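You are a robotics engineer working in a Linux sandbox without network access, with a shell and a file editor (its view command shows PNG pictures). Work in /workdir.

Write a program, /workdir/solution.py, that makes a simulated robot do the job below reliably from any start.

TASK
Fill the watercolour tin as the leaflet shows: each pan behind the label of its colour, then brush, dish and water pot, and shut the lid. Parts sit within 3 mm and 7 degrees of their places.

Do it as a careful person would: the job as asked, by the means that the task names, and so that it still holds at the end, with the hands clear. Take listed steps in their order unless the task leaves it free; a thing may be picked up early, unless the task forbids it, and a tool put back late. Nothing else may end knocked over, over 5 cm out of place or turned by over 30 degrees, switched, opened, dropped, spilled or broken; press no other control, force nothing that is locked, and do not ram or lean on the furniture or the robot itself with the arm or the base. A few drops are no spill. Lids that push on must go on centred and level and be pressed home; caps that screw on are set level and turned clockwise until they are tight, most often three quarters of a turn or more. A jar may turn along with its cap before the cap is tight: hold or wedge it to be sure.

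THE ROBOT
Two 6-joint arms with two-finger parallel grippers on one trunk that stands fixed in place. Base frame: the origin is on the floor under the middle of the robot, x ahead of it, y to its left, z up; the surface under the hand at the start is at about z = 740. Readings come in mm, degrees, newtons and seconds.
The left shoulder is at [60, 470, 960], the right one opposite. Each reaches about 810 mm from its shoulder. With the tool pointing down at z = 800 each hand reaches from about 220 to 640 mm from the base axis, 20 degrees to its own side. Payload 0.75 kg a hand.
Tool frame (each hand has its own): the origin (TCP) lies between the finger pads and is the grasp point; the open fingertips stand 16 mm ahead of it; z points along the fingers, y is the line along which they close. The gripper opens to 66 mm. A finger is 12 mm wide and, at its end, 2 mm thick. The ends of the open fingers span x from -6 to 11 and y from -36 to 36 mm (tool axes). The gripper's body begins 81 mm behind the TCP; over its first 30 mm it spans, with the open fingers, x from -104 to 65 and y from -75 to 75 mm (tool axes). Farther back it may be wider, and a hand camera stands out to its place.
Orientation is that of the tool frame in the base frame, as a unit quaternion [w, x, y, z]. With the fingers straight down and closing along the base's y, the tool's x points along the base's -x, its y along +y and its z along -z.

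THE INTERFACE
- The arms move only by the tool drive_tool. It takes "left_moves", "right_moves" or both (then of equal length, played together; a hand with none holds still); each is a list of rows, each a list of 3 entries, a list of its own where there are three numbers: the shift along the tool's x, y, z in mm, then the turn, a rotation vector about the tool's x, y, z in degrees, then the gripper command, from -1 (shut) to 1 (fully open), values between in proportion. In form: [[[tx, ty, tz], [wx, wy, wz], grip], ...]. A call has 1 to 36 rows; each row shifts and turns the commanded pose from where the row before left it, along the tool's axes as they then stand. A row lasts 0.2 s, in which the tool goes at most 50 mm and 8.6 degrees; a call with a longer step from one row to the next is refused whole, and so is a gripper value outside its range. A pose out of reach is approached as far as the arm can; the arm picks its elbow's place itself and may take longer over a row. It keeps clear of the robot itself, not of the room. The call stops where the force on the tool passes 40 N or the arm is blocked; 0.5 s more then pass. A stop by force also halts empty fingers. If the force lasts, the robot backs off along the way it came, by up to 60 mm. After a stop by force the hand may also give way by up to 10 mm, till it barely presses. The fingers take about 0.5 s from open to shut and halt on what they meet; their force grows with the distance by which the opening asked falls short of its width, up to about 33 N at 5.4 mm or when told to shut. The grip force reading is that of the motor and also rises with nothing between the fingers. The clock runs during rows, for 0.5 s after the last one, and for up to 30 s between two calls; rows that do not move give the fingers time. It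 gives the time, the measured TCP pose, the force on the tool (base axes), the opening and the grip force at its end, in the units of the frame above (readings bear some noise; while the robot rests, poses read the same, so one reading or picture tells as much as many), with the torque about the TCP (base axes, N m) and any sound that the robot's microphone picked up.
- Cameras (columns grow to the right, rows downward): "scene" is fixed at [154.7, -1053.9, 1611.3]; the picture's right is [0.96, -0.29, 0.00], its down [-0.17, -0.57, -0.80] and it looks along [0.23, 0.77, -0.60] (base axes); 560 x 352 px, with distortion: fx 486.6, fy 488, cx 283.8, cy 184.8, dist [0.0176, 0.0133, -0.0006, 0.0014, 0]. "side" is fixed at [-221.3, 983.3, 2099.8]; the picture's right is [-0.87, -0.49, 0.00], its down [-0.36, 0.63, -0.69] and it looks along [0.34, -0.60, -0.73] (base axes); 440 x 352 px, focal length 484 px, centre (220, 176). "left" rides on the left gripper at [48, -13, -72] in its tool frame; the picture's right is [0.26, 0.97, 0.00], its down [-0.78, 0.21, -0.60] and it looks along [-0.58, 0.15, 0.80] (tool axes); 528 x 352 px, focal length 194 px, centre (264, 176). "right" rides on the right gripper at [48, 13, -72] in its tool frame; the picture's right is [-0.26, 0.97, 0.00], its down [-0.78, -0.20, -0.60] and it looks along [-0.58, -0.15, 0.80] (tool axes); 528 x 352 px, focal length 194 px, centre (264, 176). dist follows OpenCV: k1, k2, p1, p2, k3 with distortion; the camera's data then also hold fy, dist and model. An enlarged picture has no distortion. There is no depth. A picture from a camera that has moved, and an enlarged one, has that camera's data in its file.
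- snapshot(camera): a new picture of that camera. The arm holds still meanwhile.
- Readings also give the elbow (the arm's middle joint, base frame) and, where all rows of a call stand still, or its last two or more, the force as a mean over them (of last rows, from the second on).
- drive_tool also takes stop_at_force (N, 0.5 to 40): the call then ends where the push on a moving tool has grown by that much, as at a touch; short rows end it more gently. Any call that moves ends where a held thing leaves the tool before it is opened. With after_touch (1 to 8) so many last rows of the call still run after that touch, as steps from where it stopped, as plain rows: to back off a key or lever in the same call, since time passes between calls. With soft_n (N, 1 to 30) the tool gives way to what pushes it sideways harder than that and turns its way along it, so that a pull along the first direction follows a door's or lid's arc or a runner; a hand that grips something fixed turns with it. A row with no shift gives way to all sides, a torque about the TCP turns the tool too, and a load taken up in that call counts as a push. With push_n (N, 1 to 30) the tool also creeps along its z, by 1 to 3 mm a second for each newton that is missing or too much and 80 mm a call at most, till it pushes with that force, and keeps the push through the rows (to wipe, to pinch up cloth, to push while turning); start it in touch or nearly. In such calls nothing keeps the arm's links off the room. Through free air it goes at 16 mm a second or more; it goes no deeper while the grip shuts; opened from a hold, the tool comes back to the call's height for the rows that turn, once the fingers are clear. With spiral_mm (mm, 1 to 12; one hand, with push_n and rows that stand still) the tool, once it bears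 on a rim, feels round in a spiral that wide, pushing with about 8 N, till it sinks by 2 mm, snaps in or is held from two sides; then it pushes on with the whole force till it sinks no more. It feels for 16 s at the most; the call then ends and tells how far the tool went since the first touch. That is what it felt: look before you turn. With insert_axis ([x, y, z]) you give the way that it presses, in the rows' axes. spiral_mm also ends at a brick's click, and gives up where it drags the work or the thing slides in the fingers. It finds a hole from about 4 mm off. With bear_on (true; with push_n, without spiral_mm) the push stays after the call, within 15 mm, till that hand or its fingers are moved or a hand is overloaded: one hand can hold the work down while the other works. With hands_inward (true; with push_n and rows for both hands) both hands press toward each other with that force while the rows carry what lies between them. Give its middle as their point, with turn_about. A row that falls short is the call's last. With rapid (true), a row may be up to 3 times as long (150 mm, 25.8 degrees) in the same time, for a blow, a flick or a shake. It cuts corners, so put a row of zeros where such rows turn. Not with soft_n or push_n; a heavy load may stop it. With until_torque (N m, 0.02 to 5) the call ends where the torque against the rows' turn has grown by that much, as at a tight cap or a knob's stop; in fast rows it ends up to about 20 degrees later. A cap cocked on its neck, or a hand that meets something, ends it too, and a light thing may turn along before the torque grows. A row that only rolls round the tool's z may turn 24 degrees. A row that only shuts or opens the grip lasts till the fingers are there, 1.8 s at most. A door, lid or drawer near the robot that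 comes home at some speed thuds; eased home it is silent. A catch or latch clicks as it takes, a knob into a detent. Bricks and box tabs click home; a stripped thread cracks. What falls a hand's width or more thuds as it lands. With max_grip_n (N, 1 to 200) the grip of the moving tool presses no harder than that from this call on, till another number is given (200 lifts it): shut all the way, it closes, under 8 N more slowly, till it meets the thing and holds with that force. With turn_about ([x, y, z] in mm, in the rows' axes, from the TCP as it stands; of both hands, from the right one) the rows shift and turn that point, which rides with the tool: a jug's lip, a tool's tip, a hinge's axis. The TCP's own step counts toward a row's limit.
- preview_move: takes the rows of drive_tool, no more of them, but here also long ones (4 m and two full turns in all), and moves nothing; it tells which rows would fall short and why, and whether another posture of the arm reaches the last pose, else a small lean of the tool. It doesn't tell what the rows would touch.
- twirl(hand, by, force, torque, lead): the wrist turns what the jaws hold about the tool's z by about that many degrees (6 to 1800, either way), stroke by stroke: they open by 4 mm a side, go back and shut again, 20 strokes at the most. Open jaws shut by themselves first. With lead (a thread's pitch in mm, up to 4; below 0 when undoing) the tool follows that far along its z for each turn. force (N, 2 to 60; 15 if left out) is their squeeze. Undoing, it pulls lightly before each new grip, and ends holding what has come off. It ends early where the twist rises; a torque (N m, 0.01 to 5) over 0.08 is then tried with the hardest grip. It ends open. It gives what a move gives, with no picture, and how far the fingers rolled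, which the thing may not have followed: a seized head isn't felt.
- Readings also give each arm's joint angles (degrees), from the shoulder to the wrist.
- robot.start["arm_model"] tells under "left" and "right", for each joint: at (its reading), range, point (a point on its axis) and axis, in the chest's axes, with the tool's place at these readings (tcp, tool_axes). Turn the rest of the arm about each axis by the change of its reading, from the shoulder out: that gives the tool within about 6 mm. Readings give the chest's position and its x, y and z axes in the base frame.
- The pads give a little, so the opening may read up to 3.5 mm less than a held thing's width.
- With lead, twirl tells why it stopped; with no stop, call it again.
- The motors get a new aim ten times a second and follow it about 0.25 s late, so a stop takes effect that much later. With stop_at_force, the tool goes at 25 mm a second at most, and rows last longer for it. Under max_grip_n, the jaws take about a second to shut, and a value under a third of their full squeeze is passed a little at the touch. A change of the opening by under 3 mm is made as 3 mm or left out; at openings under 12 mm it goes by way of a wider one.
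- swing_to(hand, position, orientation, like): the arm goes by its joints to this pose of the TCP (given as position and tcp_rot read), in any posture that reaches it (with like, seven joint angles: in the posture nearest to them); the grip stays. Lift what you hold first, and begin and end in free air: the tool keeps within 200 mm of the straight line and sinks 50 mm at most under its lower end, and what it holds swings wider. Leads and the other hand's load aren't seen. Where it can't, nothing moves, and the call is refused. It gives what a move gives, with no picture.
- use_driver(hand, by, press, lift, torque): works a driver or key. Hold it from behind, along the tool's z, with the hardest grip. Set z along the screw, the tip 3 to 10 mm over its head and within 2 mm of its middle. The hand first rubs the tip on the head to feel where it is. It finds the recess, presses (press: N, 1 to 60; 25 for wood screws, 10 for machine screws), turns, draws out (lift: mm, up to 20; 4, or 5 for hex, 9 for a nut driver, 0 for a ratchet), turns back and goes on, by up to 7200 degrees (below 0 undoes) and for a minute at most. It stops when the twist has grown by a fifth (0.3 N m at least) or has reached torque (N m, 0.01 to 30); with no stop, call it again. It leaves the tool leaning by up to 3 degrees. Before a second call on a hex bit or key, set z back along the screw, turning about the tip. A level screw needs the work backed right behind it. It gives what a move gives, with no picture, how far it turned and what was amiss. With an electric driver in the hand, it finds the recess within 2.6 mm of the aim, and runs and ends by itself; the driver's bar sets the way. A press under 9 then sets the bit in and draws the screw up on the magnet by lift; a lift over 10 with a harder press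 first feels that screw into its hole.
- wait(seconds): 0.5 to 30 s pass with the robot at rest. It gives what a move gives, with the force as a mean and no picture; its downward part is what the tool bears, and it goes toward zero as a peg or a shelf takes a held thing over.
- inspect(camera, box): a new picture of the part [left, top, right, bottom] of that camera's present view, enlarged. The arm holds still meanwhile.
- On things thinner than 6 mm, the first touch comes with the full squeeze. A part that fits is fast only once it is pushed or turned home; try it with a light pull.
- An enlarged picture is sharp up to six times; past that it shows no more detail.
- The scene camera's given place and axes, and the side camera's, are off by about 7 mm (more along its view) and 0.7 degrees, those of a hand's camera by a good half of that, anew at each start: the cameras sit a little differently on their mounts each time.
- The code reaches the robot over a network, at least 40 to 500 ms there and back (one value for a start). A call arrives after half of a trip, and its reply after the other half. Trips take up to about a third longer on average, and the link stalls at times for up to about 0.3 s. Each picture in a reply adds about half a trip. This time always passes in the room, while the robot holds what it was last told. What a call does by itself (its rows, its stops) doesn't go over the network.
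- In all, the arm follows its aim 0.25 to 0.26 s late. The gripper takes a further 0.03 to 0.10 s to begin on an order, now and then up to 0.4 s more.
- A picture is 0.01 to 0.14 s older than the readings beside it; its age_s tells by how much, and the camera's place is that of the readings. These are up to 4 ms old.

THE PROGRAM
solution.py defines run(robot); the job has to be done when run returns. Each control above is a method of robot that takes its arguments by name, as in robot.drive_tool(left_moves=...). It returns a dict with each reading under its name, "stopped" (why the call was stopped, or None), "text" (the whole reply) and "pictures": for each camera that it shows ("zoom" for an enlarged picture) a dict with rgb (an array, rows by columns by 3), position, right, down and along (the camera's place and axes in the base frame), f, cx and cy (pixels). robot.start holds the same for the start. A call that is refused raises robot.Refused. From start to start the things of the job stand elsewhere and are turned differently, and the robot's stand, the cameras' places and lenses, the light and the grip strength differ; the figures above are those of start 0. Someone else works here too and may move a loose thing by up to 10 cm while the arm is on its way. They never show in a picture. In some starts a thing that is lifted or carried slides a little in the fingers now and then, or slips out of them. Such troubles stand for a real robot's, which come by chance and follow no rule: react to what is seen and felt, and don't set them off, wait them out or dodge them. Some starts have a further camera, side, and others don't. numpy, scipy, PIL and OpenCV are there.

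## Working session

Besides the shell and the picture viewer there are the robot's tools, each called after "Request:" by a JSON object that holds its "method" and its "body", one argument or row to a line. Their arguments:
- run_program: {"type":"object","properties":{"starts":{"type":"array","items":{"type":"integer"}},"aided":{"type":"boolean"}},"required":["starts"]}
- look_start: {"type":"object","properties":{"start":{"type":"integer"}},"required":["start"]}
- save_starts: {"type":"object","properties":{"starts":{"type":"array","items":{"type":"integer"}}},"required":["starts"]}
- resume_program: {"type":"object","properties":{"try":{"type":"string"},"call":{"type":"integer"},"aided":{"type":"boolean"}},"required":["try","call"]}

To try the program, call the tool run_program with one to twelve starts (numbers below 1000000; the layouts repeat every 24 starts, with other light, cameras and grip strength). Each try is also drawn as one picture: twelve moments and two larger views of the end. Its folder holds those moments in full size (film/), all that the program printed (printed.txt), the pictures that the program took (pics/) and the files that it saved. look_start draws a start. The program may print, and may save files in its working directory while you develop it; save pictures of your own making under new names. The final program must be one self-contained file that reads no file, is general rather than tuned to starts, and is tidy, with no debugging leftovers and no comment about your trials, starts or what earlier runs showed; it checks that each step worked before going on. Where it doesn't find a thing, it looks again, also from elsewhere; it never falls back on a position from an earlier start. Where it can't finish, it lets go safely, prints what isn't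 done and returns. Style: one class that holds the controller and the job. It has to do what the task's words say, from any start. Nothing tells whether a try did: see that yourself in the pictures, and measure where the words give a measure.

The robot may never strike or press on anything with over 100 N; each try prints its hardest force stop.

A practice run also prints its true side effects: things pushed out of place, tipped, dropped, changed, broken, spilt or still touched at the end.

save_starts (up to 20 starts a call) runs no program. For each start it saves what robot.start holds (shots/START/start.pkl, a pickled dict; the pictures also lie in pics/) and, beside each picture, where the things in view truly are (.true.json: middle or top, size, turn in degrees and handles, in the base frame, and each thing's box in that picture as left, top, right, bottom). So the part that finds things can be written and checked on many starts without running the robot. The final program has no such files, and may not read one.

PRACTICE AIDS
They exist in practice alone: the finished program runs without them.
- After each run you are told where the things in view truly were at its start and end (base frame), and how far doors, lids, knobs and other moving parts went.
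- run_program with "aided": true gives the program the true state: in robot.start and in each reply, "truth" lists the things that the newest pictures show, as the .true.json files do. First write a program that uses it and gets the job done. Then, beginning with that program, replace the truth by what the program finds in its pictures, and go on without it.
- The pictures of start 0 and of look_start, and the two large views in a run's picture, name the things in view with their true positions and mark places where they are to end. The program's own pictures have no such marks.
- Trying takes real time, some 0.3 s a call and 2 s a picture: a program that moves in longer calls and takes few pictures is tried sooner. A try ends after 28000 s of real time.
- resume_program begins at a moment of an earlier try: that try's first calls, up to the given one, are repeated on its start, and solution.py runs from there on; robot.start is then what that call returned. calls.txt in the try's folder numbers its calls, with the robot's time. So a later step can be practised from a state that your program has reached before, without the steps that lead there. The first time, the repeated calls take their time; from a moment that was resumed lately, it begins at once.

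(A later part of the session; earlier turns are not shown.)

```bash
cd /workdir && sed -n 450,860p job.py
```

```text
        first = self.within_reach(arm, raised(start, max(900 - start[2, 3], 0)))
        spin = self.hand(arm, (arm.joints + self.joints_for(arm, goal)) / 2)[:3, :3]
        self.move(arm, first, self.within_reach(arm, frame((first + goal)[:3, 3] / 2, spin)), goal)
        arm.parked = True

    def nearest_arm(self, place):
        return min(self.arms, key=lambda arm: norm(place - arm.points[1]))

    # Pictures

    def look(self, arm, points=None, zoom=2.):
        if points is None:
            picture = self.robot.snapshot(camera=arm.name)['pictures'][arm.name]
        else:
            whole = self.robot.start['pictures'][arm.name]
            size = np.array(whole['rgb'].shape[1::-1])
            seen = carry(inv(self.hand(arm) @ arm.eye), points)
            pixels = seen[:, :2] / seen[:, 2:] * whole['f']
            middle = (pixels.min(0) + pixels.max(0) + size) / 2
            corner = np.clip(middle - size / zoom / 2, 0, size - size / zoom)
            box = np.r_[corner, corner + size / zoom].round().astype(int).tolist()
            picture = self.robot.inspect(camera=arm.name, box=box)['pictures']['zoom']
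        hand = self.hand(arm)
        return SimpleNamespace(rgb=picture['rgb'], f=picture['f'], centre=np.array([picture['cx'], picture['cy']]),
                               hand=hand, camera=hand @ arm.eye, opening=arm.opening, white=arm.white)

    def look_at(self, arm, kind, pose, zoom=2.):
        return self.look(arm, carry(pose, corners(*kind.size)), 1.4 if kind is BRUSH else zoom)

    def look_from_above(self, arm, target, distance, yaw, zoom=None, least_lean=0):
        sight = arm.eye[:3, :3] @ [0, -.55, 1]
        axis = np.cross(target - arm.points[1], [0, 0, 1])
        for lean in range(least_lean, 52, 3):
            rotation = turn(lean * axis / norm(axis)) @ pointing_down(yaw)
            pose = frame(target - rotation @ (arm.eye[:3, 3] + distance * sight / norm(sight)), rotation)
            if self.reaches(arm, pose, REACH - 10) and self.room_by_lid(arm, pose) > 15:
                self.engage(arm)
                if not arm.part:
                    arm.grip = 1.
                self.travel(arm, pose)
                return self.look(arm, [target] if zoom else None, zoom)
        return None

    @staticmethod
    def project(view, poses, points):
        poses = inv(view.camera) @ poses
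        seen = np.asarray(points, float) @ np.swapaxes(poses[..., :3, :3], -1, -2) + poses[..., None, :3, 3]
        return seen[..., :2] / np.maximum(seen[..., 2:], 1) * view.f + view.centre

    def hidden(self, view, solids=(), holding=False):
        """The part of a picture that the fingers and the given solids cover."""
        solids, y = list(solids), view.opening / 2
        for s in (-1, 1):
            if not holding or s * carry(inv(view.hand), view.camera[:3, 3])[1] > y:
                solids += [(view.hand, (np.array(block) + [0, y, 0]) * [1, s, 1]) for block in FINGER_BLOCKS]
        mask = np.zeros(view.rgb.shape[:2], 'u1')
        for pose, points in solids:
            outline = cv2.convexHull(self.project(view, pose, points).clip(-9999, 9999).astype('i4'))
            cv2.fillConvexPoly(mask, outline, 1)
        return mask > 0

    @staticmethod
    def tone(view, kind=PAN):
        return cv2.GaussianBlur(kind.tone(view.rgb).astype('f4'), (0, 0), .7)

    def colours_at(self, view, pose, points):
        image = (view.rgb * 200. / view.white).astype('f4')
        image[self.hidden(view)] = np.nan
        return sample(image, self.project(view, pose, points))

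    def colour_of(self, view, kind, pose):
        """The colour of a part where it has least glare, or None if too little of it shows."""
        seen = self.colours_at(view, pose, kind.patch)
        seen = seen[np.isfinite(seen).all(1)]
        if len(seen) < len(kind.patch) / 3:
            return None
        return np.median(seen[np.argsort(seen.min(1))[:len(seen) // 2]], 0)

    def in_sight(self, view, mask, pose, edges):
        return edges[sample(mask.astype('f4'), self.project(view, pose, edges[:, :3])) == 0]

    def find_edges(self, view, image, pose, edges, reach):
        at, ahead, aside = (self.project(view, pose, edges[:, :3] + .1 * d) for d in (0, edges[:, 3:6], edges[:, 6:]))
        along = (ahead - at) / (norm(ahead - at, axis=1)[:, None] + 1e-9)
        normal = along[:, ::-1] * [-1, 1]
        normal *= np.sign(((aside - at) * normal).sum(1))[:, None]
        steps = np.arange(-reach - 1.5, reach + 1.6, .5)
        across = at[:, None] + steps[:, None] * normal[:, None]
        profile = sum(sample(image, across + k * along[:, None]) for k in (-1.5, -.5, .5, 1.5)) / 4
        seen = np.isfinite(profile).all(1)
        profile = np.nan_to_num(profile)
        rise = profile[:, 4:] - profile[:, :-4]
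        contrast = (rise / ((profile[:, 4:] + profile[:, :-4]) / 2 + 10))[:, 1:-1]
        peak = (rise[:, 1:-1] >= rise[:, :-2]) & (rise[:, 1:-1] > rise[:, 2:]) & (contrast > .035)
        score = peak * np.sqrt(contrast.clip(0, .35)) * np.exp(-.5 * (steps[3:-3] / reach) ** 2)
        best, rows = score.argmax(1), np.arange(len(edges))
        a, b, c = (rise[rows, best + k] for k in range(3))
        shift = steps[best + 3] + .25 * (a - c) / np.minimum(a - 2 * b + c, -1e-6)
        return at + shift[:, None] * normal, normal, seen & (score[rows, best] > 0)

    def fit(self, view, image, guess, start, edges, reaches, spread):
        """Lays an edge model on a picture. Returns its pose and how many, and what share, of its points fit."""
        if len(edges) < 12:
            return start, 0, 0.
        x = np.r_[turn_of(inv(guess) @ start), (inv(guess) @ start)[:3, 3]]
        for reach in reaches:
            at, normal, found = self.find_edges(view, image, guess @ frames(x[None])[0], edges, reach)
            for _ in range(8):
                pixels = self.project(view, guess @ frames(x + .01 * np.eye(7, 6, -1)), edges[found, :3])
                misses, *nudged = ((pixels - at[found]) * normal[found]).sum(2)
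                slopes = (nudged - misses) / .01
                weighted = slopes / (1 + (misses / max(reach / 5, .4)) ** 2)
                x -= np.linalg.solve(weighted @ slopes.T + np.diag(spread ** -2.), weighted @ misses + x / spread ** 2)
        hits = int((np.abs(misses) < 1.3).sum())
        return guess @ frames(x[None])[0], hits, hits / len(edges)

    def contrast(self, view, image, poses, edges, width):
        bright, dark = (sample(image, self.project(view, poses, edges[:, :3] + s * width * edges[:, 6:]))
                        for s in (1, -1))
        return np.nan_to_num(np.log((bright + 10) / (dark + 10)).clip(-.4, .4)).mean(1)

    def search(self, score, pose, spread, count):
        """The best scoring pose around a guess; spread gives three turns and three shifts."""
        xs = self.random.normal(size=(count, 6)) * spread
        xs[0] = 0
        for k in range(9):
            scores = np.concatenate([score(pose @ frames(xs[i:i + 4000])) for i in range(0, len(xs), 4000)])
            best = xs[np.argsort(-scores)[:25]]
            noise = self.random.normal(size=(400, 6)) * np.minimum(spread, [4, 4, 4, 10, 10, 10]) * .5 * .72 ** k
            xs = np.vstack([best, best[self.random.integers(0, 25, 400)] + noise])
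        return pose @ frames(best)[0], scores.max()

    def match(self, view, kind, guess, spread, pivot=None, guide=slice(None)):
        """The pose of a part near a guess and the share of its edges that fit. A held part turns about the pivot."""
        image, mask = self.tone(view, kind), self.hidden(view, holding=pivot is not None)
        spread = np.array(spread) * (kind.free if pivot is None else 1) + .01
        pivot = guess if pivot is None else pivot
        edges = carry_edges(inv(pivot) @ guess, kind.edges(carry(inv(guess), view.camera[:3, 3])))
        masked = np.where(mask, np.nan, image)
        pose, _ = self.search(lambda poses: self.contrast(view, masked, poses, edges[guide], .6), pivot, spread,
                              int(2000 + 200 * spread[3] ** 2))
        pose, hits, share = self.fit(view, image, pivot, pose, self.in_sight(view, mask, pose, edges), (4, 3, 2),
                                     spread / 3)
        return pose @ inv(pivot) @ guess, share * (hits >= 40)

    def see_part(self, view, kind, least, enough, *trials):
        """The pose of a part by the best of several matches, each with a handicap, or None if none fits."""
        best = least, None
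        for handicap, *trial in trials:
            if best[0] < enough:
                pose, share = self.match(view, kind, *trial)
                best = max(best, (share - handicap, pose), key=lambda fit: fit[0])
        return best[1]

    def bristles(self, view, pose):
        """How clearly the step from ferrule to bristles shows, which alone tells the ends of the brush apart."""
        edges = brush_edges(carry(inv(pose), view.camera[:3, 3]))[-30:]
        return self.contrast(view, np.where(self.hidden(view), np.nan, self.tone(view, BRUSH)), pose[None], edges, 3)[0]

    def paint_match(self, view, image, poses, paint):
        seen = sample(image, self.project(view, poses, paint[:, :3]))
        valid, wanted = np.isfinite(seen[..., :1]), chroma(paint[:, 3:] + 25)
        count = valid.sum(1, keepdims=True) + 1e-3
        seen = np.nan_to_num(seen)
        a = (seen - seen.sum(1, keepdims=True) / count) * valid
        b = (wanted - (wanted * valid).sum(1, keepdims=True) / count) * valid
        match = (a * b).sum((1, 2)) / np.sqrt((a * a).sum((1, 2)) * (b * b).sum((1, 2)) + 9)
        return match * (count[:, 0, 0] / len(wanted)) ** .1

    def tin_edges(self, view, tin, solids):
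        """The edges of the tin, and of the pans in it, that a picture shows."""
        seated = [part for part in self.parts if part.seated]
        covered = [*solids] + [(tin @ part.slot, corners(*part.kind.size[:2], part.kind.seat)) for part in seated]
        low = np.vstack([TIN_EDGES, wall_edges(carry(inv(tin), view.camera[:3, 3]))])
        rims = np.vstack([low[:0]] + [carry_edges(part.rest, RIM[part.name != 'white'][::2]) for part in seated
                                      if part.kind is PAN])
        masks = [cv2.dilate(self.hidden(view, things).astype('u1'), np.ones((5, 5))) for things in (covered, solids)]
        return np.vstack([self.in_sight(view, mask, tin, edges) for mask, edges in zip(masks, (low, rims))])

    def see_tin(self, view, tilt, yaw, shift, height, solids=()):
        """The pose of the tin, by the colours of its labels and then by its edges, or None if it is not there."""
        paint = np.vstack([TIN_PAINT] + [[[*point, *part.paint] for point in carry(part.slot, part.kind.patch[::4])]
                                         for part in self.parts if part.seated and part.kind is PAN])
        image, colours = self.tone(view), chroma(cv2.GaussianBlur(view.rgb, (0, 0), 1))
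        colours[self.hidden(view, solids)] = np.nan
        below = carry(inv(self.tin), carry(view.camera, [0, 0, 60])) * [1, 0, 0] + [0, -20, 0]
        pivot = frame(below.clip(-100, 100))
        guess = level([*carry(self.tin, pivot[:3, 3])[:2], INSERT], yaw_of(self.tin))
        rough, match = self.search(lambda poses: self.paint_match(view, colours, poses @ inv(pivot), paint), guess,
                                   np.array([tilt, tilt, yaw, shift, shift, height]), int(2500 + 10 * shift ** 2))
        edges = carry_edges(inv(pivot), self.tin_edges(view, rough @ inv(pivot), solids))
        if len(edges) < 30:
            return None
        fine, _ = self.search(lambda poses: self.contrast(view, image, poses, edges[::1 + len(edges) // 200], 1), rough,
                              np.array([tilt / 3, tilt / 3, 1.5, 3, 3, height / 2]), 5000)
        best = 0, None
        for start in (guess, rough, fine):
            edges = carry_edges(inv(pivot), self.tin_edges(view, start @ inv(pivot), solids))
            pose, hits, share = self.fit(view, image, guess, start, edges, (5, 3, 2),
                                         np.array([tilt, tilt, 25, 50, 50, height]) / 3)
            painted, away = self.paint_match(view, colours, pose[None] @ inv(pivot), paint), gap(pose, guess)[0]
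            if hits >= 30 and (share > .55 and painted > max(.6, .8 * match) or share > .8 and away < 6 and match < .8):
                best = max(best, (share - .02 * min(away / shift, 3) ** 2, pose @ inv(pivot)), key=lambda fit: fit[0])
        return best[1]

    def see_lid(self, view):
        """How far the lid stands open, by how far its white inner side reaches; leaning forward, that is shaded."""
        for angle in range(LID_OPEN, 80, -10):
            seen = self.colours_at(view, self.hinge(angle), lattice(range(-100, 101, 20), range(-146, -40, 8), (10,)))
            if (seen.min(1) > 140).sum() > 5 * (seen.min(1) <= 140).sum():
                return angle
        return LID_RAISED

    def see_face(self, view):
        """The pose of the hinge by the picture on the lid, or None if that does not show."""
        colours = chroma(cv2.GaussianBlur(view.rgb, (0, 0), 1))
        colours[self.hidden(view)] = np.nan
        best = .8, None
        for angle in (0, 25, 45):
            hinge = frame(HINGE, turn([-angle, 0, 0]))
            tin, match = self.search(lambda poses: self.paint_match(view, colours, poses @ hinge, LID_PAINT),
                                     level([*self.tin[:2, 3], INSERT], yaw_of(self.tin)),
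                                     np.array([0, 0, 9, 40, 40, 0]), 20000)
            pose = tin @ hinge
            for reaches in ((10, 7, 5), (5, 3, 2)):
                edges = self.in_sight(view, self.hidden(view), pose, face_edges(carry(inv(pose), view.camera[:3, 3])))
                pose, _, share = self.fit(view, self.tone(view, POT), tin @ hinge, pose, edges, reaches,
                                          np.array([10, .3, 5, 15, 15, 15]))
            best = max(best, (share * (match > .7), pose), key=lambda fit: fit[0])
        return best[1]

    def candidates(self, view, kind, middle, count):
        """The places in a picture where the outline of a kind of part fits best, with their scores."""
        steps = np.arange(-220., 221)
        grid = np.stack([*np.meshgrid(middle[0] + steps, middle[1] + steps), np.full((441, 441), kind.top)], -1)
        image = np.where(self.hidden(view), np.nan, np.log(self.tone(view, kind) + 10))
        slopes = np.nan_to_num(np.gradient(sample(image, self.project(view, np.eye(4), grid))))
        slopes /= np.hypot(norm(slopes, axis=0), .06)
        best, yaws = np.zeros(grid.shape[:2]), np.zeros(grid.shape[:2])
        edges, half = kind.edges(np.array([0, 0, 300.])), int(kind.size[0] * .6)
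        for yaw in range(0, kind.period, 3):
            spin = turn([0, 0, yaw])
            columns, rows = (edges[:, :3] @ spin.T + half).round().astype(int).T[:2]
            kernels = np.zeros((2, 2 * half + 1, 2 * half + 1), 'f4')
            np.add.at(kernels, (slice(None), rows, columns), (edges[:, 6:] @ spin.T).T[1::-1] / len(edges))
            score = sum(cv2.filter2D(slope, -1, kernel) for slope, kernel in zip(slopes, kernels))
            yaws[score > best], best = yaw, np.maximum(best, score)
        for _ in range(count):
            row, column = np.unravel_index(best.argmax(), best.shape)
            yield level(grid[row, column], yaws[row, column]), best[row, column]
            cv2.circle(best, (int(column), int(row)), int(kind.size[0] / 2), 0, -1)

    # Calibration

    def calibrate_eye(self, arm):
        """Finds where the hand's camera sits by the fingertips that it shows."""
        view = self.look(arm, [self.hand(arm)[:3, 3]], 2.2)
        image, y = self.tone(view, POT), arm.opening / 2 - .26
        edges = np.vstack([edge for s in (-1, 1) for edge in (
            line([4.94, s * y, 0], [-4.94, s * y, 0], [0, -.7 * s, .7], 14),
            line([4.94, s * (y + 2), 0], [7.7, s * (y + 8.1), -14], [1, 0, .3], 14),
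            line([-4.94, s * y, 0], [-9.84, s * (y + 1.33), -14], [-.5, -.85 * s, 0], 14))])
        pose, _ = self.search(lambda poses: self.contrast(view, image, poses, edges[::2], 1.2), view.hand,
                              np.array([0, 0, 0, 7, 7, 7]), 20000)
        pose, hits, _ = self.fit(view, image, view.hand, pose, edges, (6, 4, 3, 2), np.array([.2, .2, .2, 25, 25, 25]))
        return hits, inv(pose) @ view.camera

    def calibrate_joints(self, arm, sightings):
        """Finds the errors of the joint readings that make all sightings agree on one level tin."""
        def misses(x):
            tin, out = level([x[6], x[7], INSERT + x[9]], x[8]), [x[:6] / 3.5, [x[9] / .5]]
            for joints, seen in sightings:
                pose = self.forward(arm, joints + x[:6])[0] @ TIPS
                error = inv(tin) @ pose @ seen
                out += [error[:3, 3], turn_of(error) / .3, (pose - self.forward(arm, joints)[0] @ TIPS)[:3, 3] / 12]
            return np.concatenate(out)

        tin = self.hand(arm, sightings[-1][0]) @ sightings[-1][1]
        x = least_squares(misses, np.r_[arm.offset, tin[:2, 3], yaw_of(tin), 0], loss='soft_l1').x
        arm.offset, self.tin = x[:6], level([x[6], x[7], INSERT], x[8])

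    def grey_of(self, view, tin):
        """How the camera shows the neutral insert."""
        strip = lattice(range(-120, 121, 20), (20, 30), (0,))
        return np.nanmedian(self.colours_at(view, tin, strip), 0) * view.white / 200

    def calibrate(self, arm):
        eyes = []
        for x, y in ((410, 0), (410, 130), (330, 260), (330, -60)):
            if max((hits for hits, _ in eyes), default=0) < 70:
                self.look_from_above(arm, np.array([x, y * arm.side, INSERT]), 330, 0)
                eyes.append(self.calibrate_eye(arm))
        hits, arm.eye = max(eyes, key=lambda eye: eye[0])
        if hits < 50:
            raise Trouble('the %s camera does not show the fingertips' % arm.name)
        for _ in range(3):
            view = self.survey_tin(arm)
            sightings = [(arm.joints, inv(view.hand) @ self.tin)]
            greys = [self.grey_of(view, self.tin)]
            self.calibrate_joints(arm, sightings)
            for x, distance, yaw, lean in ((60, 200, 90, 0), (10, 170, 90, 28), (60, 180, 45, 0)):
                view = self.look_from_above(arm, carry(self.tin, [-x * arm.side, -25, 0]), distance, -yaw * arm.side,
                                            least_lean=lean)
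                if view:
                    tin = self.see_tin(view, 2, 3, 10, 6)
                    if tin is None or gap(tin, self.tin)[0] > 25:
                        break
                    sightings.append((arm.joints, inv(view.hand) @ tin))
                    greys.append(self.grey_of(view, tin))
                    self.calibrate_joints(arm, sightings)
            else:
                arm.white = np.nanmedian(greys, 0)
                return
        raise Trouble('the tin does not keep still')

    def prepare(self):
        """Calibrates both arms, makes them agree on where the tin stands and finds the parts beside it."""
        tins = []
        for arm in self.arms[::-1]:
            arm.base = np.eye(4)
            self.calibrate(arm)
            tins.append(self.tin)
        for arm in self.arms[::-1] * 3:
            self.survey_tin(arm)
            seen = level([*self.tin[:2, 3], INSERT], yaw_of(self.tin))
            if gap(seen, tins[-2])[0] < 7:
                arm.base, self.tin = tins[-1] @ inv(seen), tins[-1]
                break
            tins.append(seen)
        self.survey_tin(arm)
        for side, x in product((arm.side, -arm.side), (390, 530)):
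            self.scan_at(x, self.tin[1, 3] + 305 * side)
        self.ready = True

    # Finding things

    def survey_tin(self, arm):
        """Finds the tin from high above, wherever it stands, and keeps the picture of the mat around it."""
        for x, y in ((0, 0), (90, 0), (0, 110), (0, -110), (-90, 0), (0, 220), (0, -220)):
            target = np.array([self.tin[0, 3] + x - 85, self.tin[1, 3] + y, INSERT])
            view = self.look_from_above(arm, target, 320, yaw_of(self.tin) + 90 - 15 * arm.side)
            hinge = self.see_face(view) if view and self.full else None
            if hinge is not None:
                self.lid_angle = -np.degrees(np.arctan2(hinge[2, 1], hinge[2, 2]))
                self.tin = level([*hinge[:2, 3], INSERT], yaw_of(hinge)) @ frame([0, -HINGE[1], 0])
                return view
            tin = self.see_tin(view, 2, 14, 60, 4, self.load(arm)) if view else None
            if tin is not None:
                self.tin, self.surveyed, self.mat = tin, tin, view
                self.lid_angle = self.see_lid(view) if self.full else LID_OPEN
                return view
        raise Trouble('the tin is not to be seen')

    def load(self, arm):
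        return [(self.hand(arm) @ arm.hold, corners(*arm.part.kind.size))] if arm.part else []

    def over_tin(self, place, margin=0):
        x, y, _ = carry(inv(self.tin), place)
        return abs(x) < 135 + margin and -83 - margin < y < 200

    @staticmethod
    def missed_at(part, pose):
        return any(gap(pose, miss)[0] < 18 for miss in part.misses)

    def may_lie_at(self, part, pose):
        """Empty wells look much like parts, so the tin is searched only for a part that was lost over it."""
        return not self.over_tin(pose[:3, 3]) or part.last is not None and self.over_tin(part.last, 50)

    def scan(self, view, middle):
        """Notes the loose parts that a picture shows."""
        loose = [part for part in self.parts if not part.seated]
        found = []
        for model, kind, count, least in ((PAN, PAN, 14, .42), (PALE_PAN, PAN, 20, .75), (DISH, DISH, 5, .72),
                                          (POT, POT, 4, .62), (BRUSH, BRUSH, 2, .62)):
            owners = [part for part in loose if part.kind is kind]
            for pose, score in self.candidates(view, model, middle, count) if owners else ():
                colour = self.colour_of(view, kind, pose) if score > least else None
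                if colour is not None and any(colour_misfit(colour, part.paint) < 21 and self.may_lie_at(part, pose)
                                              for part in owners):
                    found.append(SimpleNamespace(kind=kind, pose=pose, colour=colour, trust=1.2, doubt=20 - 20 * score))
        things = []
        for thing in sorted(found, key=lambda thing: thing.doubt):
            others = [other.pose for other in things] + [self.tin @ part.slot for part in self.parts if part.seated]
            if all(norm((thing.pose - other)[:2, 3]) > 23 for other in others):
                things.append(thing)
        self.name_things(things)

    def name_things(self, things):
        """Gives each loose part the thing, newly seen or known, that has its colour."""
        loose, things = [part for part in self.parts if not part.seated], list(things)
        for part in loose:
            if part.pose is not None:
                same = [thing for thing in things if thing.kind is part.kind and gap(thing.pose, part.pose)[0] < 22]
                for thing in same:
                    thing.colour = min(thing.colour, part.colour, key=np.min)
                if not same:
                    things.append(SimpleNamespace(kind=part.kind, pose=part.pose, colour=part.colour, trust=1, doubt=6))
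        costs = np.full((len(loose), len(things) + len(loose)), 50.)
        for (i, part), (k, thing) in product(enumerate(loose), enumerate(things)):
            costs[i, k] = (thing.trust * colour_misfit(thing.colour, part.paint) + thing.doubt
                           + 12 * self.missed_at(part, thing.pose) + 99 * (thing.kind is not part.kind))
        for part, k in zip(loose, linear_sum_assignment(costs)[1]):
            part.pose, part.colour = (things[k].pose, things[k].colour) if k < len(things) else (None, None)

    def scan_at(self, x, y, unrest=0.):
        """Scans a place; with unrest, from a viewpoint that is varied at random."""
        dx, dy, distance, yaw = unrest * self.random.uniform([-30, -30, -80, -15], [30, 30, 0, 45])
        target = np.array([x + dx, y + dy, BOARD])
        arm = self.nearest_arm(target)
        view = self.look_from_above(arm, target, 270 + distance, (yaw - 105) * arm.side, 1.5)
        if view:
```

```bash
cd /workdir && sed -n 860,1270p job.py
```

```text
        if view:
            self.scan(view, target)

    def find(self, part):
        """Looks for a part, first around where it last was and then all over the table."""
        places = [(x, self.tin[1, 3] + y) for y in (305, -305, 200, -200, 420, -420, 90, -90) for x in (340, 540)]
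        if part.last is not None:
            around = [(0, 0), (-70, 70), (70, -70), (70, 70), (-70, -70)]
            places = [part.last[:2] + shift for shift in around] + sorted(places, key=lambda p: norm(p - part.last[:2]))
        for x, y in places:
            self.scan_at(x, y, min(part.tries / 3, 1))
            if part.pose is not None and not self.missed_at(part, part.pose):
                return
        part.misses.clear()
        if part.pose is None:
            raise Trouble('it is not to be seen')

    def lose(self, part, place):
        part.pose, part.last, part.seated = None, place[:3, 3], False

    # Planning

    @staticmethod
    def width(kind, hold):
        return float(np.abs(hold[1, :2]) @ kind.size[:2]) if kind in (PAN, DISH) else kind.size[1]

    def strain(self, arm, hand):
        """How awkward a pose is: a hand works best upright, with its camera on the side of its shoulder."""
        wrist = self.wrist(arm, hand)
        if norm(wrist) > REACH:
            return np.inf
        tilt = tilt_of(hand)
        return tilt + 2 * max(tilt - 25, 0) + 4 * (1 + hand[:2, 0] @ wrist[:2] / norm(wrist[:2]))

    def crowding(self, arm, part, hand, opening):
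        """How much a pose lacks room for the fingers and the hand."""
        if not self.reaches(arm, hand):
            return np.inf
        points = self.hull(hand, opening)
        boxes = [(self.tin @ pose, size) for pose, size in TIN_WALLS]
        boxes += [(self.tin @ other.slot if other.seated else other.pose, other.kind.size) for other in self.parts
                  if other is not part and (other.seated or other.pose is not None)]
        room = min(distance_to_box(points, *box) for box in boxes)
        return 8 * max(3 - room, 0) + 3 * max(14 - distance_to_box(points, self.lid(LID_OPEN), LID_SIZE), 0)

    def free_spots(self, part):
        """Places on the bare mat in front of the tin where one hand can leave a part for the other, with costs."""
        length, width, height = part.kind.size
        ground = lattice(np.arange(-length / 2 - 6, length / 2 + 7, 4), np.linspace(-1, 1, 12) * (12 + width / 2),
                         (-height,))
        others = [other for other in self.parts if other is not part and other.pose is not None and not other.seated]
        finisher, spots = self.nearest_arm(carry(self.tin, part.slot[:3, 3])), []
        for x, y, yaw in product(range(-120, 121, 30), (-118, -134), (0, 30, -30)):
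            spot = level([*carry(self.tin, [x, y, 0])[:2], TABLE + height], yaw_of(self.tin) + yaw)
            red, green, blue = self.colours_at(self.mat, spot, ground).T + 15
            taken = any(distance_to_box(carry(spot, ground), other.pose, other.kind.size) < 8 for other in others)
            if np.mean(green > 1.08 * np.sqrt(red * blue)) > .97 and not taken:
                stretch = norm(spot[:2, 3] - finisher.points[1, :2])
                cost = 35 + 40 * part.relays + .35 * max(stretch - 570, 0) + .05 * abs(yaw) - .1 * (y + 118)
                spots.append((cost, spot))
        return spots

    def destination(self, arm, part, hold, spots, limit=np.inf, aside=False):
        """The best place to bring a part held like this: its cost, its pose and whether it is the part's slot."""
        options = []
        for cost, place, home in [(1000 * aside, self.tin @ part.slot, True)] + [(*spot, False) for spot in spots]:
            for alike in part.kind.alike if cost < limit else ():
                hand = place @ alike @ inv(hold)
                outside = max(abs(carry(inv(self.tin), carry(hand, arm.eye[:3, 3]))[0]) - 110, 0) if home else 0
                options.append((cost + self.strain(arm, hand) + .08 * outside, hand, place @ alike, home))
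        best = limit, None, False
        for cost, hand, place, home in sorted(options, key=lambda option: option[0]):
            if cost < best[0]:
                cost += self.crowding(arm, part, raised(hand, 2), self.width(part.kind, hold) + 8)
                best = min(best, (cost, place, home), key=lambda option: option[0])
        return best

    def plan(self, part, spots):
        """The best way to take a part: the arm, the hand's pose on the part, and whether it then goes home."""
        kind, options = part.kind, []
        floor = INSERT if part.pose[2, 3] - kind.size[2] > TABLE + 4 else TABLE
        for arm, side, lean in product(self.arms, kind.sides, (0, 8, 15, 20, 25, 30, 35, 40)):
            grasp = side @ raised(frame(kind.grip, pointing_down(0, lean)), 5 * np.sin(np.radians(lean)))
            width = self.width(kind, inv(grasp))
            cost = .3 * self.strain(arm, part.pose @ grasp) + .6 * (width - kind.size[1])
            options.append((cost + self.random.uniform(0, 8) * np.clip(part.tries - 3, 0, 4), arm, grasp, width))
        best = 200, None, None, False
        for cost, arm, grasp, width in sorted(options, key=lambda option: option[0]):
            if cost < best[0]:
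                hand = part.pose @ grasp
                cost += self.crowding(arm, part, hand, width + 12)
                cost += 8 * max(floor - self.hull(hand, width + 12)[:, 2].min(), 0) * (kind is BRUSH)
                more, place, home = self.destination(arm, part, inv(grasp), spots, best[0] - cost)
                if place is not None:
                    best = cost + more, arm, grasp, home
        return best

    def mat_spots(self, arm, part):
        if gap(self.surveyed, self.tin)[0] > 25:
            self.survey_tin(arm)
        return self.free_spots(part)

    # Picking and placing

    def fetch(self, part):
        """Finds a part, makes sure of it from close by and lifts it."""
        if part.pose is None:
            self.find(part)
        kind = part.kind
        cost, arm, grasp, _ = self.plan(part, [])
        if cost > 35:
            cost, arm, grasp, _ = self.plan(part, self.mat_spots(self.arm, part))
        if arm is None:
            self.lose(part, part.pose)
            raise Trouble('no hand can take it')
        self.engage(arm)
        width = self.width(kind, inv(grasp))
        arm.grip = (width + 12) / 33 - 1
        self.travel(arm, self.within_reach(arm, raised(part.pose @ grasp, 45)))
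        self.confirm(arm, part, 6, 7, 4)
        for _ in range(3):
            self.ease(arm, raised(part.pose @ grasp, 15))
            before = part.pose
            self.confirm(arm, part, 1, 1.5, 1)
            if gap(before, part.pose)[0] < 4:
                break
        self.ease(arm, part.pose @ grasp, .15)
        if self.lower(arm, part.pose @ grasp, np.inf, 0) > 3.5:
            self.lose(part, part.pose)
            raise Trouble('the fingers did not get down beside it')
        error = inv(self.hand(arm)) @ part.pose @ grasp
        arm.hold = frame(error[:3, 3] * [1, 0, 1], turn(turn_of(error) * [0, 1, 0])) @ inv(grasp)
        arm.part, part.last = part, part.pose[:3, 3]
        self.set_opening(arm, 0)
        self.check_grip(arm)
        self.move(arm, self.within_reach(arm, raised(self.hand(arm), 30)), step=12)
        self.see_hold(arm)

    def confirm(self, arm, part, yaw, shift, height):
        """Measures a loose part from close by and checks its colour."""
        kind, view = part.kind, self.look_at(arm, part.kind, part.pose)
        tilt = .3 + min(tilt_of(part.pose), 2)
        on_mat = level([*part.pose[:2, 3], TABLE + kind.size[2]], yaw_of(part.pose))
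        pose = self.see_part(view, kind, .56, .96 if kind is BRUSH else .6,
                             (0, part.pose, [tilt, tilt, yaw, shift, shift, height]),
                             (.03, on_mat, [.3, .3, 8, 9, 9, 2]), (.12, part.pose, [6, 6, 8, 9, 9, 5]))
        if pose is None or self.over_tin(pose[:3, 3]) and pose[2, 3] < INSERT + kind.seat - 4:
            part.misses.append(part.pose)
            self.lose(part, part.pose)
            raise Trouble('it is not where it was')
        part.pose, colour = pose, self.colour_of(view, kind, pose)
        if kind is BRUSH and self.bristles(view, pose @ REVERSED) > max(self.bristles(view, pose), 0) + .12:
            part.pose = pose @ REVERSED
            raise Trouble('it lies the other way round')
        if colour is not None and kind is PAN:
            self.name_things([SimpleNamespace(kind=PAN, pose=pose, colour=colour, trust=1.6, doubt=0)])
            if part.pose is not pose:
                raise Trouble('the pan that was taken for it has another colour')

    def check_grip(self, arm):
        if abs(arm.opening + 1 - self.width(arm.part.kind, arm.hold)) > 4:
            raise Trouble('it is not properly in the fingers')

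    def see_hold(self, arm):
        """Follows the held part if it has clearly slid or turned between the fingers."""
        self.check_grip(arm)
        kind, hand = arm.part.kind, self.hand(arm)
        guess, loose = hand @ arm.hold, [.5, 8, .5, 4, .3, 4]
        pose = self.see_part(self.look_at(arm, kind, guess), kind, .6, .8, (0, guess, [.1, .3, .1, .2, .1, .2], hand),
                             (.1, guess, [.1, .3, .1, 4, .1, .2], hand), (.15, guess, loose, hand),
                             (.15, guess, loose, hand, slice(-64, None)))
        if pose is not None:
            arm.hold = inv(hand) @ pose

    def see_both(self, arm, shift):
        """Measures the held part and the tin. Returns how far the tin is from where it was thought."""
        self.see_hold(arm)
        tin = self.see_tin(self.look(arm), .6, shift / 3, shift, 1.2, self.load(arm))
        if tin is None:
            self.survey_tin(arm)
            return np.inf
        moved, self.tin = norm(carry(tin, arm.part.slot[:3, 3]) - carry(self.tin, arm.part.slot[:3, 3])), tin
        return moved

    def deliver(self, arm, aside=False):
        """Brings the held part home, or aside to where it can be taken anew if this hand cannot."""
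        part = arm.part
        for _ in range(5):
            cost, place, home = self.destination(arm, part, arm.hold, [], aside=aside)
            if cost > 35:
                cost, place, home = self.destination(arm, part, arm.hold, self.mat_spots(arm, part), aside=aside)
            if place is None:
                break
            alike = inv(part.slot) @ inv(self.tin) @ place
            over = inv(self.tin) @ place
            over[1:3, 3] = -35 if home else -70, part.kind.size[2] + 32
            self.travel(arm, self.within_reach(arm, self.tin @ over @ inv(arm.hold)))
            if self.see_both(arm, 9) > 20:
                continue
            if not home:
                return self.set_down(arm, level([*carry(self.tin, (inv(self.tin) @ place)[:3, 3])[:2], place[2, 3]], 0)
                                     @ frame(rotation=place[:3, :3]))
            if self.insert(arm, alike):
                self.let_go(arm)
                return self.verify(part, arm)
        raise Trouble('it could not be brought to its place')

    def insert(self, arm, alike):
        """Presses the held part into its slot, or holds the brush just over it, as its groove would catch a fingertip.
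        Returns False if the tin has gone."""
        part = arm.part
        depth = part.kind.size[2] - part.kind.seat

        def goal(height, shift=(0, 0)):
            return self.tin @ frame([*shift, height]) @ part.slot @ alike @ inv(arm.hold)

        self.move(arm, self.within_reach(arm, goal(depth + 22)))
        for shift in ((0, 0), (0, 0), (1.3, 0), (-1.3, 0), (0, 1.2), (0, -1.2)):
            for _ in range(3):
                self.ease(arm, goal(depth + 11, shift))
                moved = self.see_both(arm, 3)
                if moved > 20:
                    return False
                if moved < 3:
                    break
            stop = max(-self.hull(inv(self.tin) @ goal(0), arm.opening)[:, 2].min(), 0)
            last = stop + 2 if part.kind is BRUSH else -3.5
            if self.lower(arm, goal(0, shift), depth + 1, last) < max(min(stop + 2.5, 5), last + 3):
                return True
            self.move(arm, self.within_reach(arm, goal(depth + 20)), step=8)
        raise Trouble('it does not go into its slot')

    def let_go(self, arm):
        part, hand = arm.part, self.hand(arm)
        arm.part, part.pose, part.last = None, hand @ arm.hold, (hand @ arm.hold)[:3, 3]
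        for slack, height in ((8, 15), (2, 25)):
            self.set_opening(arm, self.width(part.kind, arm.hold) + slack)
            self.move(arm, self.within_reach(arm, raised(hand, height)), step=5)
            if (self.hand(arm) - hand)[2, 3] > 4:
                arm.grip = 1.
                return self.move(arm, self.within_reach(arm, raised(hand, 38)), step=12)
        raise Trouble('a finger is caught')

    def set_down(self, arm, place):
        part = arm.part
        self.move(arm, self.within_reach(arm, raised(place @ inv(arm.hold), 35)), raised(place @ inv(arm.hold), 15))
        self.ease(arm, raised(place @ inv(arm.hold), -2.5), 0)
        self.let_go(arm)
        part.pose, part.relays = level([*part.pose[:2, 3], place[2, 3]], yaw_of(part.pose)), part.relays + 1
        self.confirm(arm, part, 2, 3, 2)

    def verify(self, part, arm=None):
        """Looks whether a part is home; at first from where the arm stands, if one is given."""
        part.seated, size = False, (*part.kind.size[:2], part.kind.seat + 2)
        for yaw in (90, 60, 120):
            place = carry(self.tin, part.slot[:3, 3])
            if arm:
                view = self.look_at(arm, part.kind, self.tin @ part.slot, 1.5)
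            else:
                arm = self.nearest_arm(place)
                view = self.look_from_above(arm, place, 165, -yaw * arm.side, 1.5)
            tin = self.see_tin(view, .6, 1.5, 4, 1.2, [(self.tin @ part.slot, corners(*size))]) if view else None
            if tin is None:
                self.survey_tin(arm)
            else:
                self.tin = tin
                part.pose = self.see_part(view, part.kind, .58, 1, (0, tin @ part.slot, [4, 4, 2, 2, 2, 2.5]))
                if part.pose is not None:
                    part.rest = inv(tin) @ part.pose
                    part.seated = self.is_home(part) and (part.kind is not BRUSH or self.bristles(view, part.pose) > .1)
                    if part.seated or yaw != 90:
                        return
            arm = None
        self.lose(part, self.tin @ part.slot)

    @staticmethod
    def is_home(part):
        error = inv(part.slot) @ part.rest
        return norm(error[:2, 3]) < 2.3 and error[2, 3] < 2.2 and tilt_of(error) < 4.5

    # The lid

    def fork(self, arm, style, angle, behind=0, away=0):
        """A hand that comes in from its own side and has the lid's edge between its open fingers."""
        radius, lean, yaw = style
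        place = carry(frame(HINGE, turn([-angle, 0, 0])), [(max(yaw - 8, 0) * .4 - 112) * arm.side, -radius, 0])
        rotation = pointing_down(90 - (90 - yaw) * arm.side, lean)
        return self.tin @ frame(place + [0, behind, 0], rotation) @ frame([0, 0, -away])

    def raise_lid(self):
        """Swings the lid over its hinge, to where it can be pushed down from above."""
        start = self.lid_angle if self.lid_angle > LID_RAISED else LID_OPEN
        for style, arm in product(FORKS, self.arms):
            if all(self.reaches(arm, self.fork(arm, style, *pose), REACH + 10, 4)
                   for pose in ((start, 23, 70), (start, 23), (95,), (58,), (58, 8, 60))):
                break
        else:
            raise Trouble('no hand reaches it')
        if arm is not self.arm:
            self.survey_tin(arm)
        self.travel(arm, self.fork(arm, style, start, 23, 70))
        self.move(arm, self.fork(arm, style, start, 23), step=10)
        self.move(arm, *[self.fork(arm, style, angle) for angle in [*np.arange(start - 2, 60, -5), 58]])
        self.move(arm, self.fork(arm, style, 58, 8), self.fork(arm, style, 58, 8, 60), step=8)
        self.lid_angle = LID_RAISED
        self.rise(arm, OVER_LID)

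    def on_lid(self, arm, angle, above, lean):
        """A hand with its shut fingertips over the lid's outer face, near the catch."""
        place = carry(inv(self.tin) @ self.lid(angle), [-10 * arm.side, -52, above])
        return self.tin @ frame(place, pointing_down(90 - 70 * arm.side, lean))

    def press_lid(self):
        """Pushes the lid down and presses it home, and feels whether it has come all the way."""
        arm, start = self.nearest_arm(carry(self.tin, [0, -56, 0])), max(self.lid_angle, 4)
        lean = next(lean for lean in range(10, 61, 5) if lean == 60 or all(
            self.reaches(arm, self.on_lid(arm, angle, 10, lean)) for angle in (start, 0)))
        self.engage(arm)
        arm.grip = -1.
        self.travel(arm, self.within_reach(arm, self.on_lid(arm, start, 40, lean)))
        self.move(arm, *[self.on_lid(arm, angle, 0, lean) for angle in np.arange(start + 4, 4, -4)], step=10)
        for depth in range(-6, 16, 3):
            height = self.ease(arm, self.on_lid(arm, 0, -depth, lean), 0, brief=True)[2] - depth
            if height + depth > 11:
                break
        self.lid_angle, self.pressed = 0, -6 < height < 1.5
        self.rise(arm, TRAVEL + 30)

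    def close_lid(self):
        expected = self.lid_angle
        self.survey_tin(self.arm)
        if self.lid_angle > LID_RAISED or self.lid_angle == LID_RAISED and expected == 0:
            self.raise_lid()
        elif self.lid_angle > 3 or not self.pressed:
            self.press_lid()
        else:
            self.shut = True

    # Recovering

    def rise(self, arm, height):
        hand = self.hand(arm)
        self.move(arm, self.within_reach(arm, raised(hand, max(height - hand[2, 3], 5))), step=10)

    def back_off(self):
        """Gets the working arm free after a mishap and notes a part that it has lost."""
        arm = self.arm
        self.anchor(arm)
        part = arm.part
        if part and abs(arm.opening + 1 - self.width(part.kind, arm.hold)) > 4:
            self.set_opening(arm, min(self.width(part.kind, arm.hold), 40) + 14 if arm.opening < 40 else 66)
            self.lose(part, self.hand(arm))
            arm.part = None
        self.rise(arm, OVER_LID if self.full else TRAVEL + 5)

    def persist(self, name, step, done, attempts):
        """Repeats a step until it has worked."""
        for _ in range(attempts):
            try:
                if not done():
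                    step()
            except (Trouble, self.robot.Refused) as trouble:
                print('%s: %s' % (name, trouble))
                try:
                    self.back_off()
                except (Trouble, self.robot.Refused):
                    self.anchor(self.arm)
        return done()

    # The job

    def install(self, part):
        part.tries += 1
        if self.arm.part:
            self.deliver(self.arm, aside=True)
        if part.last is not None and self.over_tin(part.last, 20):
            self.verify(part)
        if not part.seated:
            self.fetch(part)
            self.deliver(self.arm)

    def review(self):
        """Makes sure that every part is still home."""
        for part in sorted(self.parts, key=lambda part: part.slot[0, 3] * self.arm.side):
            self.verify(part, self.arm)
        self.full = all(part.seated for part in self.parts)

    def fill(self):
        for part in self.parts:
            if not self.persist(part.name, lambda: self.install(part), lambda: part.seated, 10):
                return
        self.review()

    def run(self):
        for arm in self.arms:
            self.anchor(arm)
        if self.persist('finding the tin', self.prepare, lambda: self.ready, 3):
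            if self.persist('filling', self.fill, lambda: self.full, 2):
                self.persist('lid', self.close_lid, lambda: self.shut, 10)
        self.persist('letting go', lambda: self.deliver(self.arm, aside=True), lambda: not self.arm.part, 3)
        for arm in self.arms:
            self.persist('parking', lambda: self.park(arm), lambda: arm.parked, 2)
        missing = ', '.join(part.name for part in self.parts if not part.seated)
        print('Done.' if self.shut else 'Not done: the lid is not shut. Not in place: %s.' % (missing or 'nothing'))


def run(robot):
    Job(robot).run()
```

Request:
{"method": "run_program", "body": {
  "starts": [4,6,5,16],
  "aided": true
}}

```text
start 4: the program ran to its end; ended at 221 s after 120 calls; force stops 0; side effects: none; picture: runs/037_start4/film.png
truly, at the start (base frame, mm): watercolour tin middle [435.0, -159.0, 747.0], turned -88.0 degrees; teal refill pan middle [317.0, 168.0, 756.0], turned -55.0 degrees; red refill pan middle [312.0, 84.0, 756.0], turned -103.0 degrees; white refill pan middle [392.0, 152.0, 756.0], turned -103.0 degrees; yellow refill pan middle [373.0, 70.0, 756.0], turned -103.0 degrees; brown refill pan middle [452.0, 137.0, 756.0], turned -103.0 degrees; pink refill pan middle [433.0, 56.0, 756.0], turned -103.0 degrees; blue refill pan middle [527.0, 131.0, 756.0], turned -53.0 degrees; orange refill pan middle [493.0, 42.0, 756.0], turned -103.0 degrees; green refill pan middle [391.0, -366.0, 756.0], turned -93.0 degrees; purple refill pan middle [386.0, -449.0, 756.0], turned -93.0 degrees; travel brush middle [574.0, -412.0, 760.0], turned -2.0 degrees; small blue dish middle [479.0, -370.0, 756.0], turned -93.0 degrees; little water pot middle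 [461.0, -438.0, 758.0], turned -100.0 degrees; pan board middle [412.0, 104.0, 744.0], turned -103.0 degrees; brush board middle [481.0, -412.0, 749.0], turned -93.0 degrees
truly, at the end (base frame, mm): watercolour tin middle [436.0, -159.0, 747.0], turned -88.0 degrees; teal refill pan middle [317.0, 168.0, 756.0], turned -55.0 degrees; red refill pan middle [312.0, 84.0, 756.0], turned -103.0 degrees; white refill pan middle [392.0, 152.0, 756.0], turned -103.0 degrees; yellow refill pan middle [373.0, 70.0, 756.0], turned -103.0 degrees; brown refill pan middle [452.0, 137.0, 756.0], turned -103.0 degrees; pink refill pan middle [433.0, 56.0, 756.0], turned -103.0 degrees; blue refill pan middle [527.0, 131.0, 756.0], turned -53.0 degrees; orange refill pan middle [493.0, 42.0, 756.0], turned -103.0 degrees; green refill pan middle [390.0, -366.0, 756.0], turned -93.0 degrees; purple refill pan middle [386.0, -449.0, 756.0], turned -93.0 degrees; travel brush middle [486.0, -96.0, 753.0], turned 2.0 degrees; small blue dish middle [478.0, -370.0, 756.0], turned -93.0 degrees; little water pot middle [460.0, -438.0, 758.0], turned -100.0 degrees; watercolour tin lid middle [582.0, -153.0, 802.0], turned to 135.0 degrees (shut 0.0, open 135.0); folded yellow t-shirt middle [431.0, 411.0, 792.0], turned -90.0 degrees
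truly, parts that move: watercolour tin lid turns from 0 (shut) to 135 (open) degrees: 135 at the start, 135 to 135 on the way, 135 at the end
real 155s cpu 35s

start 6: the program ran to its end; ended at 191 s after 102 calls; force stops 0; side effects: none; picture: runs/037_start6/film.png
truly, at the start (base frame, mm): watercolour tin middle [485.0, 0.0, 747.0], turned -105.0 degrees; teal refill pan middle [317.0, 314.0, 756.0], turned -90.0 degrees; red refill pan middle [318.0, 230.0, 756.0], turned -90.0 degrees; white refill pan middle [379.0, 314.0, 756.0], turned -90.0 degrees; yellow refill pan middle [380.0, 230.0, 756.0], turned -90.0 degrees; brown refill pan middle [441.0, 314.0, 756.0], turned -90.0 degrees; pink refill pan middle [442.0, 230.0, 756.0], turned -90.0 degrees; blue refill pan middle [503.0, 314.0, 756.0], turned -90.0 degrees; orange refill pan middle [500.0, 214.0, 756.0], turned 132.0 degrees; green refill pan middle [351.0, -228.0, 756.0], turned -86.0 degrees; purple refill pan middle [356.0, -312.0, 756.0], turned -86.0 degrees; travel brush middle [539.0, -254.0, 760.0], turned 5.0 degrees; small blue dish middle [457.0, -240.0, 756.0], turned 157.0 degrees; little water pot middle [444.0, -307.0, 758.0], turned -86.0 degrees; pan board middle [411.0, 272.0, 744.0], turned -90.0 degrees; brush board middle [446.0, -265.0, 749.0], turned -86.0 degrees
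truly, at the end (base frame, mm): watercolour tin middle [485.0, 0.0, 747.0], turned -105.0 degrees; teal refill pan middle [317.0, 314.0, 756.0], turned -90.0 degrees; red refill pan middle [318.0, 230.0, 756.0], turned -90.0 degrees; white refill pan middle [379.0, 314.0, 756.0], turned -90.0 degrees; yellow refill pan middle [380.0, 230.0, 756.0], turned -90.0 degrees; brown refill pan middle [441.0, 314.0, 756.0], turned -90.0 degrees; pink refill pan middle [442.0, 230.0, 756.0], turned -90.0 degrees; blue refill pan middle [503.0, 314.0, 756.0], turned -90.0 degrees; orange refill pan middle [500.0, 214.0, 756.0], turned 132.0 degrees; green refill pan middle [351.0, -228.0, 756.0], turned -86.0 degrees; purple refill pan middle [356.0, -312.0, 756.0], turned -86.0 degrees; travel brush middle [551.0, 44.0, 753.0], turned -15.0 degrees; small blue dish middle [457.0, -240.0, 756.0], turned 157.0 degrees; little water pot middle [444.0, -307.0, 758.0], turned -86.0 degrees; watercolour tin lid middle [626.0, -39.0, 802.0], turned to 135.0 degrees (shut 0.0, open 135.0); napkin middle [789.0, 105.0, 768.0], its own corners [[679.0, 57.0, 790.0], [814.0, 76.0, 740.0], [849.0, 120.0, 821.0], [737.0, 23.0, 763.0]], 25% lying open
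truly, parts that move: watercolour tin lid turns from 0 (shut) to 135 (open) degrees: 135 at the start, 135 to 135 on the way, 135 at the end
aside: the fingers did not get down beside it
real 137s cpu 35s

start 5: the program ran to its end; ended at 215 s after 102 calls; force stops 0; side effects: none; picture: runs/037_start5/film.png
truly, at the start (base frame, mm): watercolour tin middle [496.0, -10.0, 747.0], turned -85.0 degrees; teal refill pan middle [314.0, 281.0, 756.0], turned -77.0 degrees; red refill pan middle [334.0, 199.0, 756.0], turned -77.0 degrees; white refill pan middle [365.0, 312.0, 756.0], turned 3.0 degrees; yellow refill pan middle [394.0, 214.0, 756.0], turned -77.0 degrees; brown refill pan middle [435.0, 310.0, 756.0], turned -77.0 degrees; pink refill pan middle [454.0, 228.0, 756.0], turned -77.0 degrees; blue refill pan middle [495.0, 324.0, 756.0], turned -77.0 degrees; orange refill pan middle [515.0, 243.0, 756.0], turned -77.0 degrees; green refill pan middle [354.0, -222.0, 756.0], turned -176.0 degrees; purple refill pan middle [371.0, -321.0, 756.0], turned -90.0 degrees; travel brush middle [557.0, -273.0, 760.0], turned 1.0 degrees; small blue dish middle [458.0, -237.0, 756.0], turned -90.0 degrees; little water pot middle [459.0, -321.0, 758.0], turned -90.0 degrees; pan board middle [415.0, 262.0, 744.0], turned -77.0 degrees; brush board middle [464.0, -279.0, 749.0], turned -90.0 degrees
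truly, at the end (base frame, mm): watercolour tin middle [496.0, -10.0, 747.0], turned -85.0 degrees; teal refill pan middle [314.0, 281.0, 756.0], turned -77.0 degrees; red refill pan middle [334.0, 199.0, 756.0], turned -77.0 degrees; white refill pan middle [365.0, 312.0, 756.0], turned 3.0 degrees; yellow refill pan middle [394.0, 214.0, 756.0], turned -77.0 degrees; brown refill pan middle [435.0, 310.0, 756.0], turned -77.0 degrees; pink refill pan middle [454.0, 228.0, 756.0], turned -77.0 degrees; blue refill pan middle [495.0, 324.0, 756.0], turned -77.0 degrees; orange refill pan middle [515.0, 243.0, 756.0], turned -77.0 degrees; green refill pan middle [354.0, -223.0, 756.0], turned -176.0 degrees; purple refill pan middle [370.0, -321.0, 756.0], turned -90.0 degrees; travel brush middle [542.0, 55.0, 753.0], turned -176.0 degrees; small blue dish middle [458.0, -237.0, 756.0], turned -90.0 degrees; little water pot middle [458.0, -321.0, 758.0], turned -90.0 degrees; watercolour tin lid middle [641.0, 2.0, 802.0], turned to 135.0 degrees (shut 0.0, open 135.0); pan board middle [415.0, 262.0, 744.0], turned -77.0 degrees
truly, parts that move: watercolour tin lid turns from 0 (shut) to 135 (open) degrees: 135 at the start, 135 to 135 on the way, 135 at the end
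aside: the fingers did not get down beside it
real 148s cpu 34s

start 16: the program ran to its end; ended at 286 s after 143 calls; force stops 0; side effects: none; picture: runs/037_start16/film.png
truly, at the start (base frame, mm): watercolour tin middle [489.0, 6.0, 747.0], turned -74.0 degrees; teal refill pan middle [314.0, 312.0, 756.0], turned -81.0 degrees; red refill pan middle [313.0, 240.0, 756.0], turned -45.0 degrees; white refill pan middle [375.0, 322.0, 756.0], turned -81.0 degrees; yellow refill pan middle [388.0, 239.0, 756.0], turned -81.0 degrees; brown refill pan middle [436.0, 332.0, 756.0], turned -81.0 degrees; pink refill pan middle [449.0, 249.0, 756.0], turned -81.0 degrees; blue refill pan middle [511.0, 357.0, 756.0], turned 136.0 degrees; orange refill pan middle [524.0, 249.0, 756.0], turned 81.0 degrees; green refill pan middle [373.0, -219.0, 756.0], turned -91.0 degrees; purple refill pan middle [369.0, -290.0, 756.0], turned 121.0 degrees; travel brush middle [558.0, -260.0, 760.0], turned 0.0 degrees; small blue dish middle [461.0, -221.0, 756.0], turned -91.0 degrees; little water pot middle [459.0, -305.0, 758.0], turned -91.0 degrees; pan board middle [412.0, 285.0, 744.0], turned -81.0 degrees; brush board middle [465.0, -263.0, 749.0], turned -91.0 degrees
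truly, at the end (base frame, mm): watercolour tin middle [489.0, 6.0, 747.0], turned -74.0 degrees; teal refill pan middle [314.0, 312.0, 756.0], turned -81.0 degrees; red refill pan middle [313.0, 240.0, 756.0], turned -45.0 degrees; white refill pan middle [375.0, 322.0, 756.0], turned -81.0 degrees; yellow refill pan middle [388.0, 239.0, 756.0], turned -81.0 degrees; brown refill pan middle [436.0, 332.0, 756.0], turned -81.0 degrees; pink refill pan middle [449.0, 249.0, 756.0], turned -81.0 degrees; blue refill pan middle [511.0, 357.0, 756.0], turned 136.0 degrees; orange refill pan middle [524.0, 249.0, 756.0], turned 81.0 degrees; green refill pan middle [373.0, -219.0, 756.0], turned -91.0 degrees; purple refill pan middle [369.0, -290.0, 756.0], turned 121.0 degrees; travel brush middle [524.0, 77.0, 753.0], turned 16.0 degrees; small blue dish middle [461.0, -221.0, 756.0], turned -91.0 degrees; little water pot middle [459.0, -305.0, 758.0], turned -91.0 degrees; watercolour tin lid middle [630.0, 46.0, 802.0], turned to 135.0 degrees (shut 0.0, open 135.0); pan board middle [412.0, 285.0, 744.0], turned -81.0 degrees
truly, parts that move: watercolour tin lid turns from 0 (shut) to 135 (open) degrees: 135 at the start, 135 to 135 on the way, 135 at the end
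real 181s cpu 38s
```

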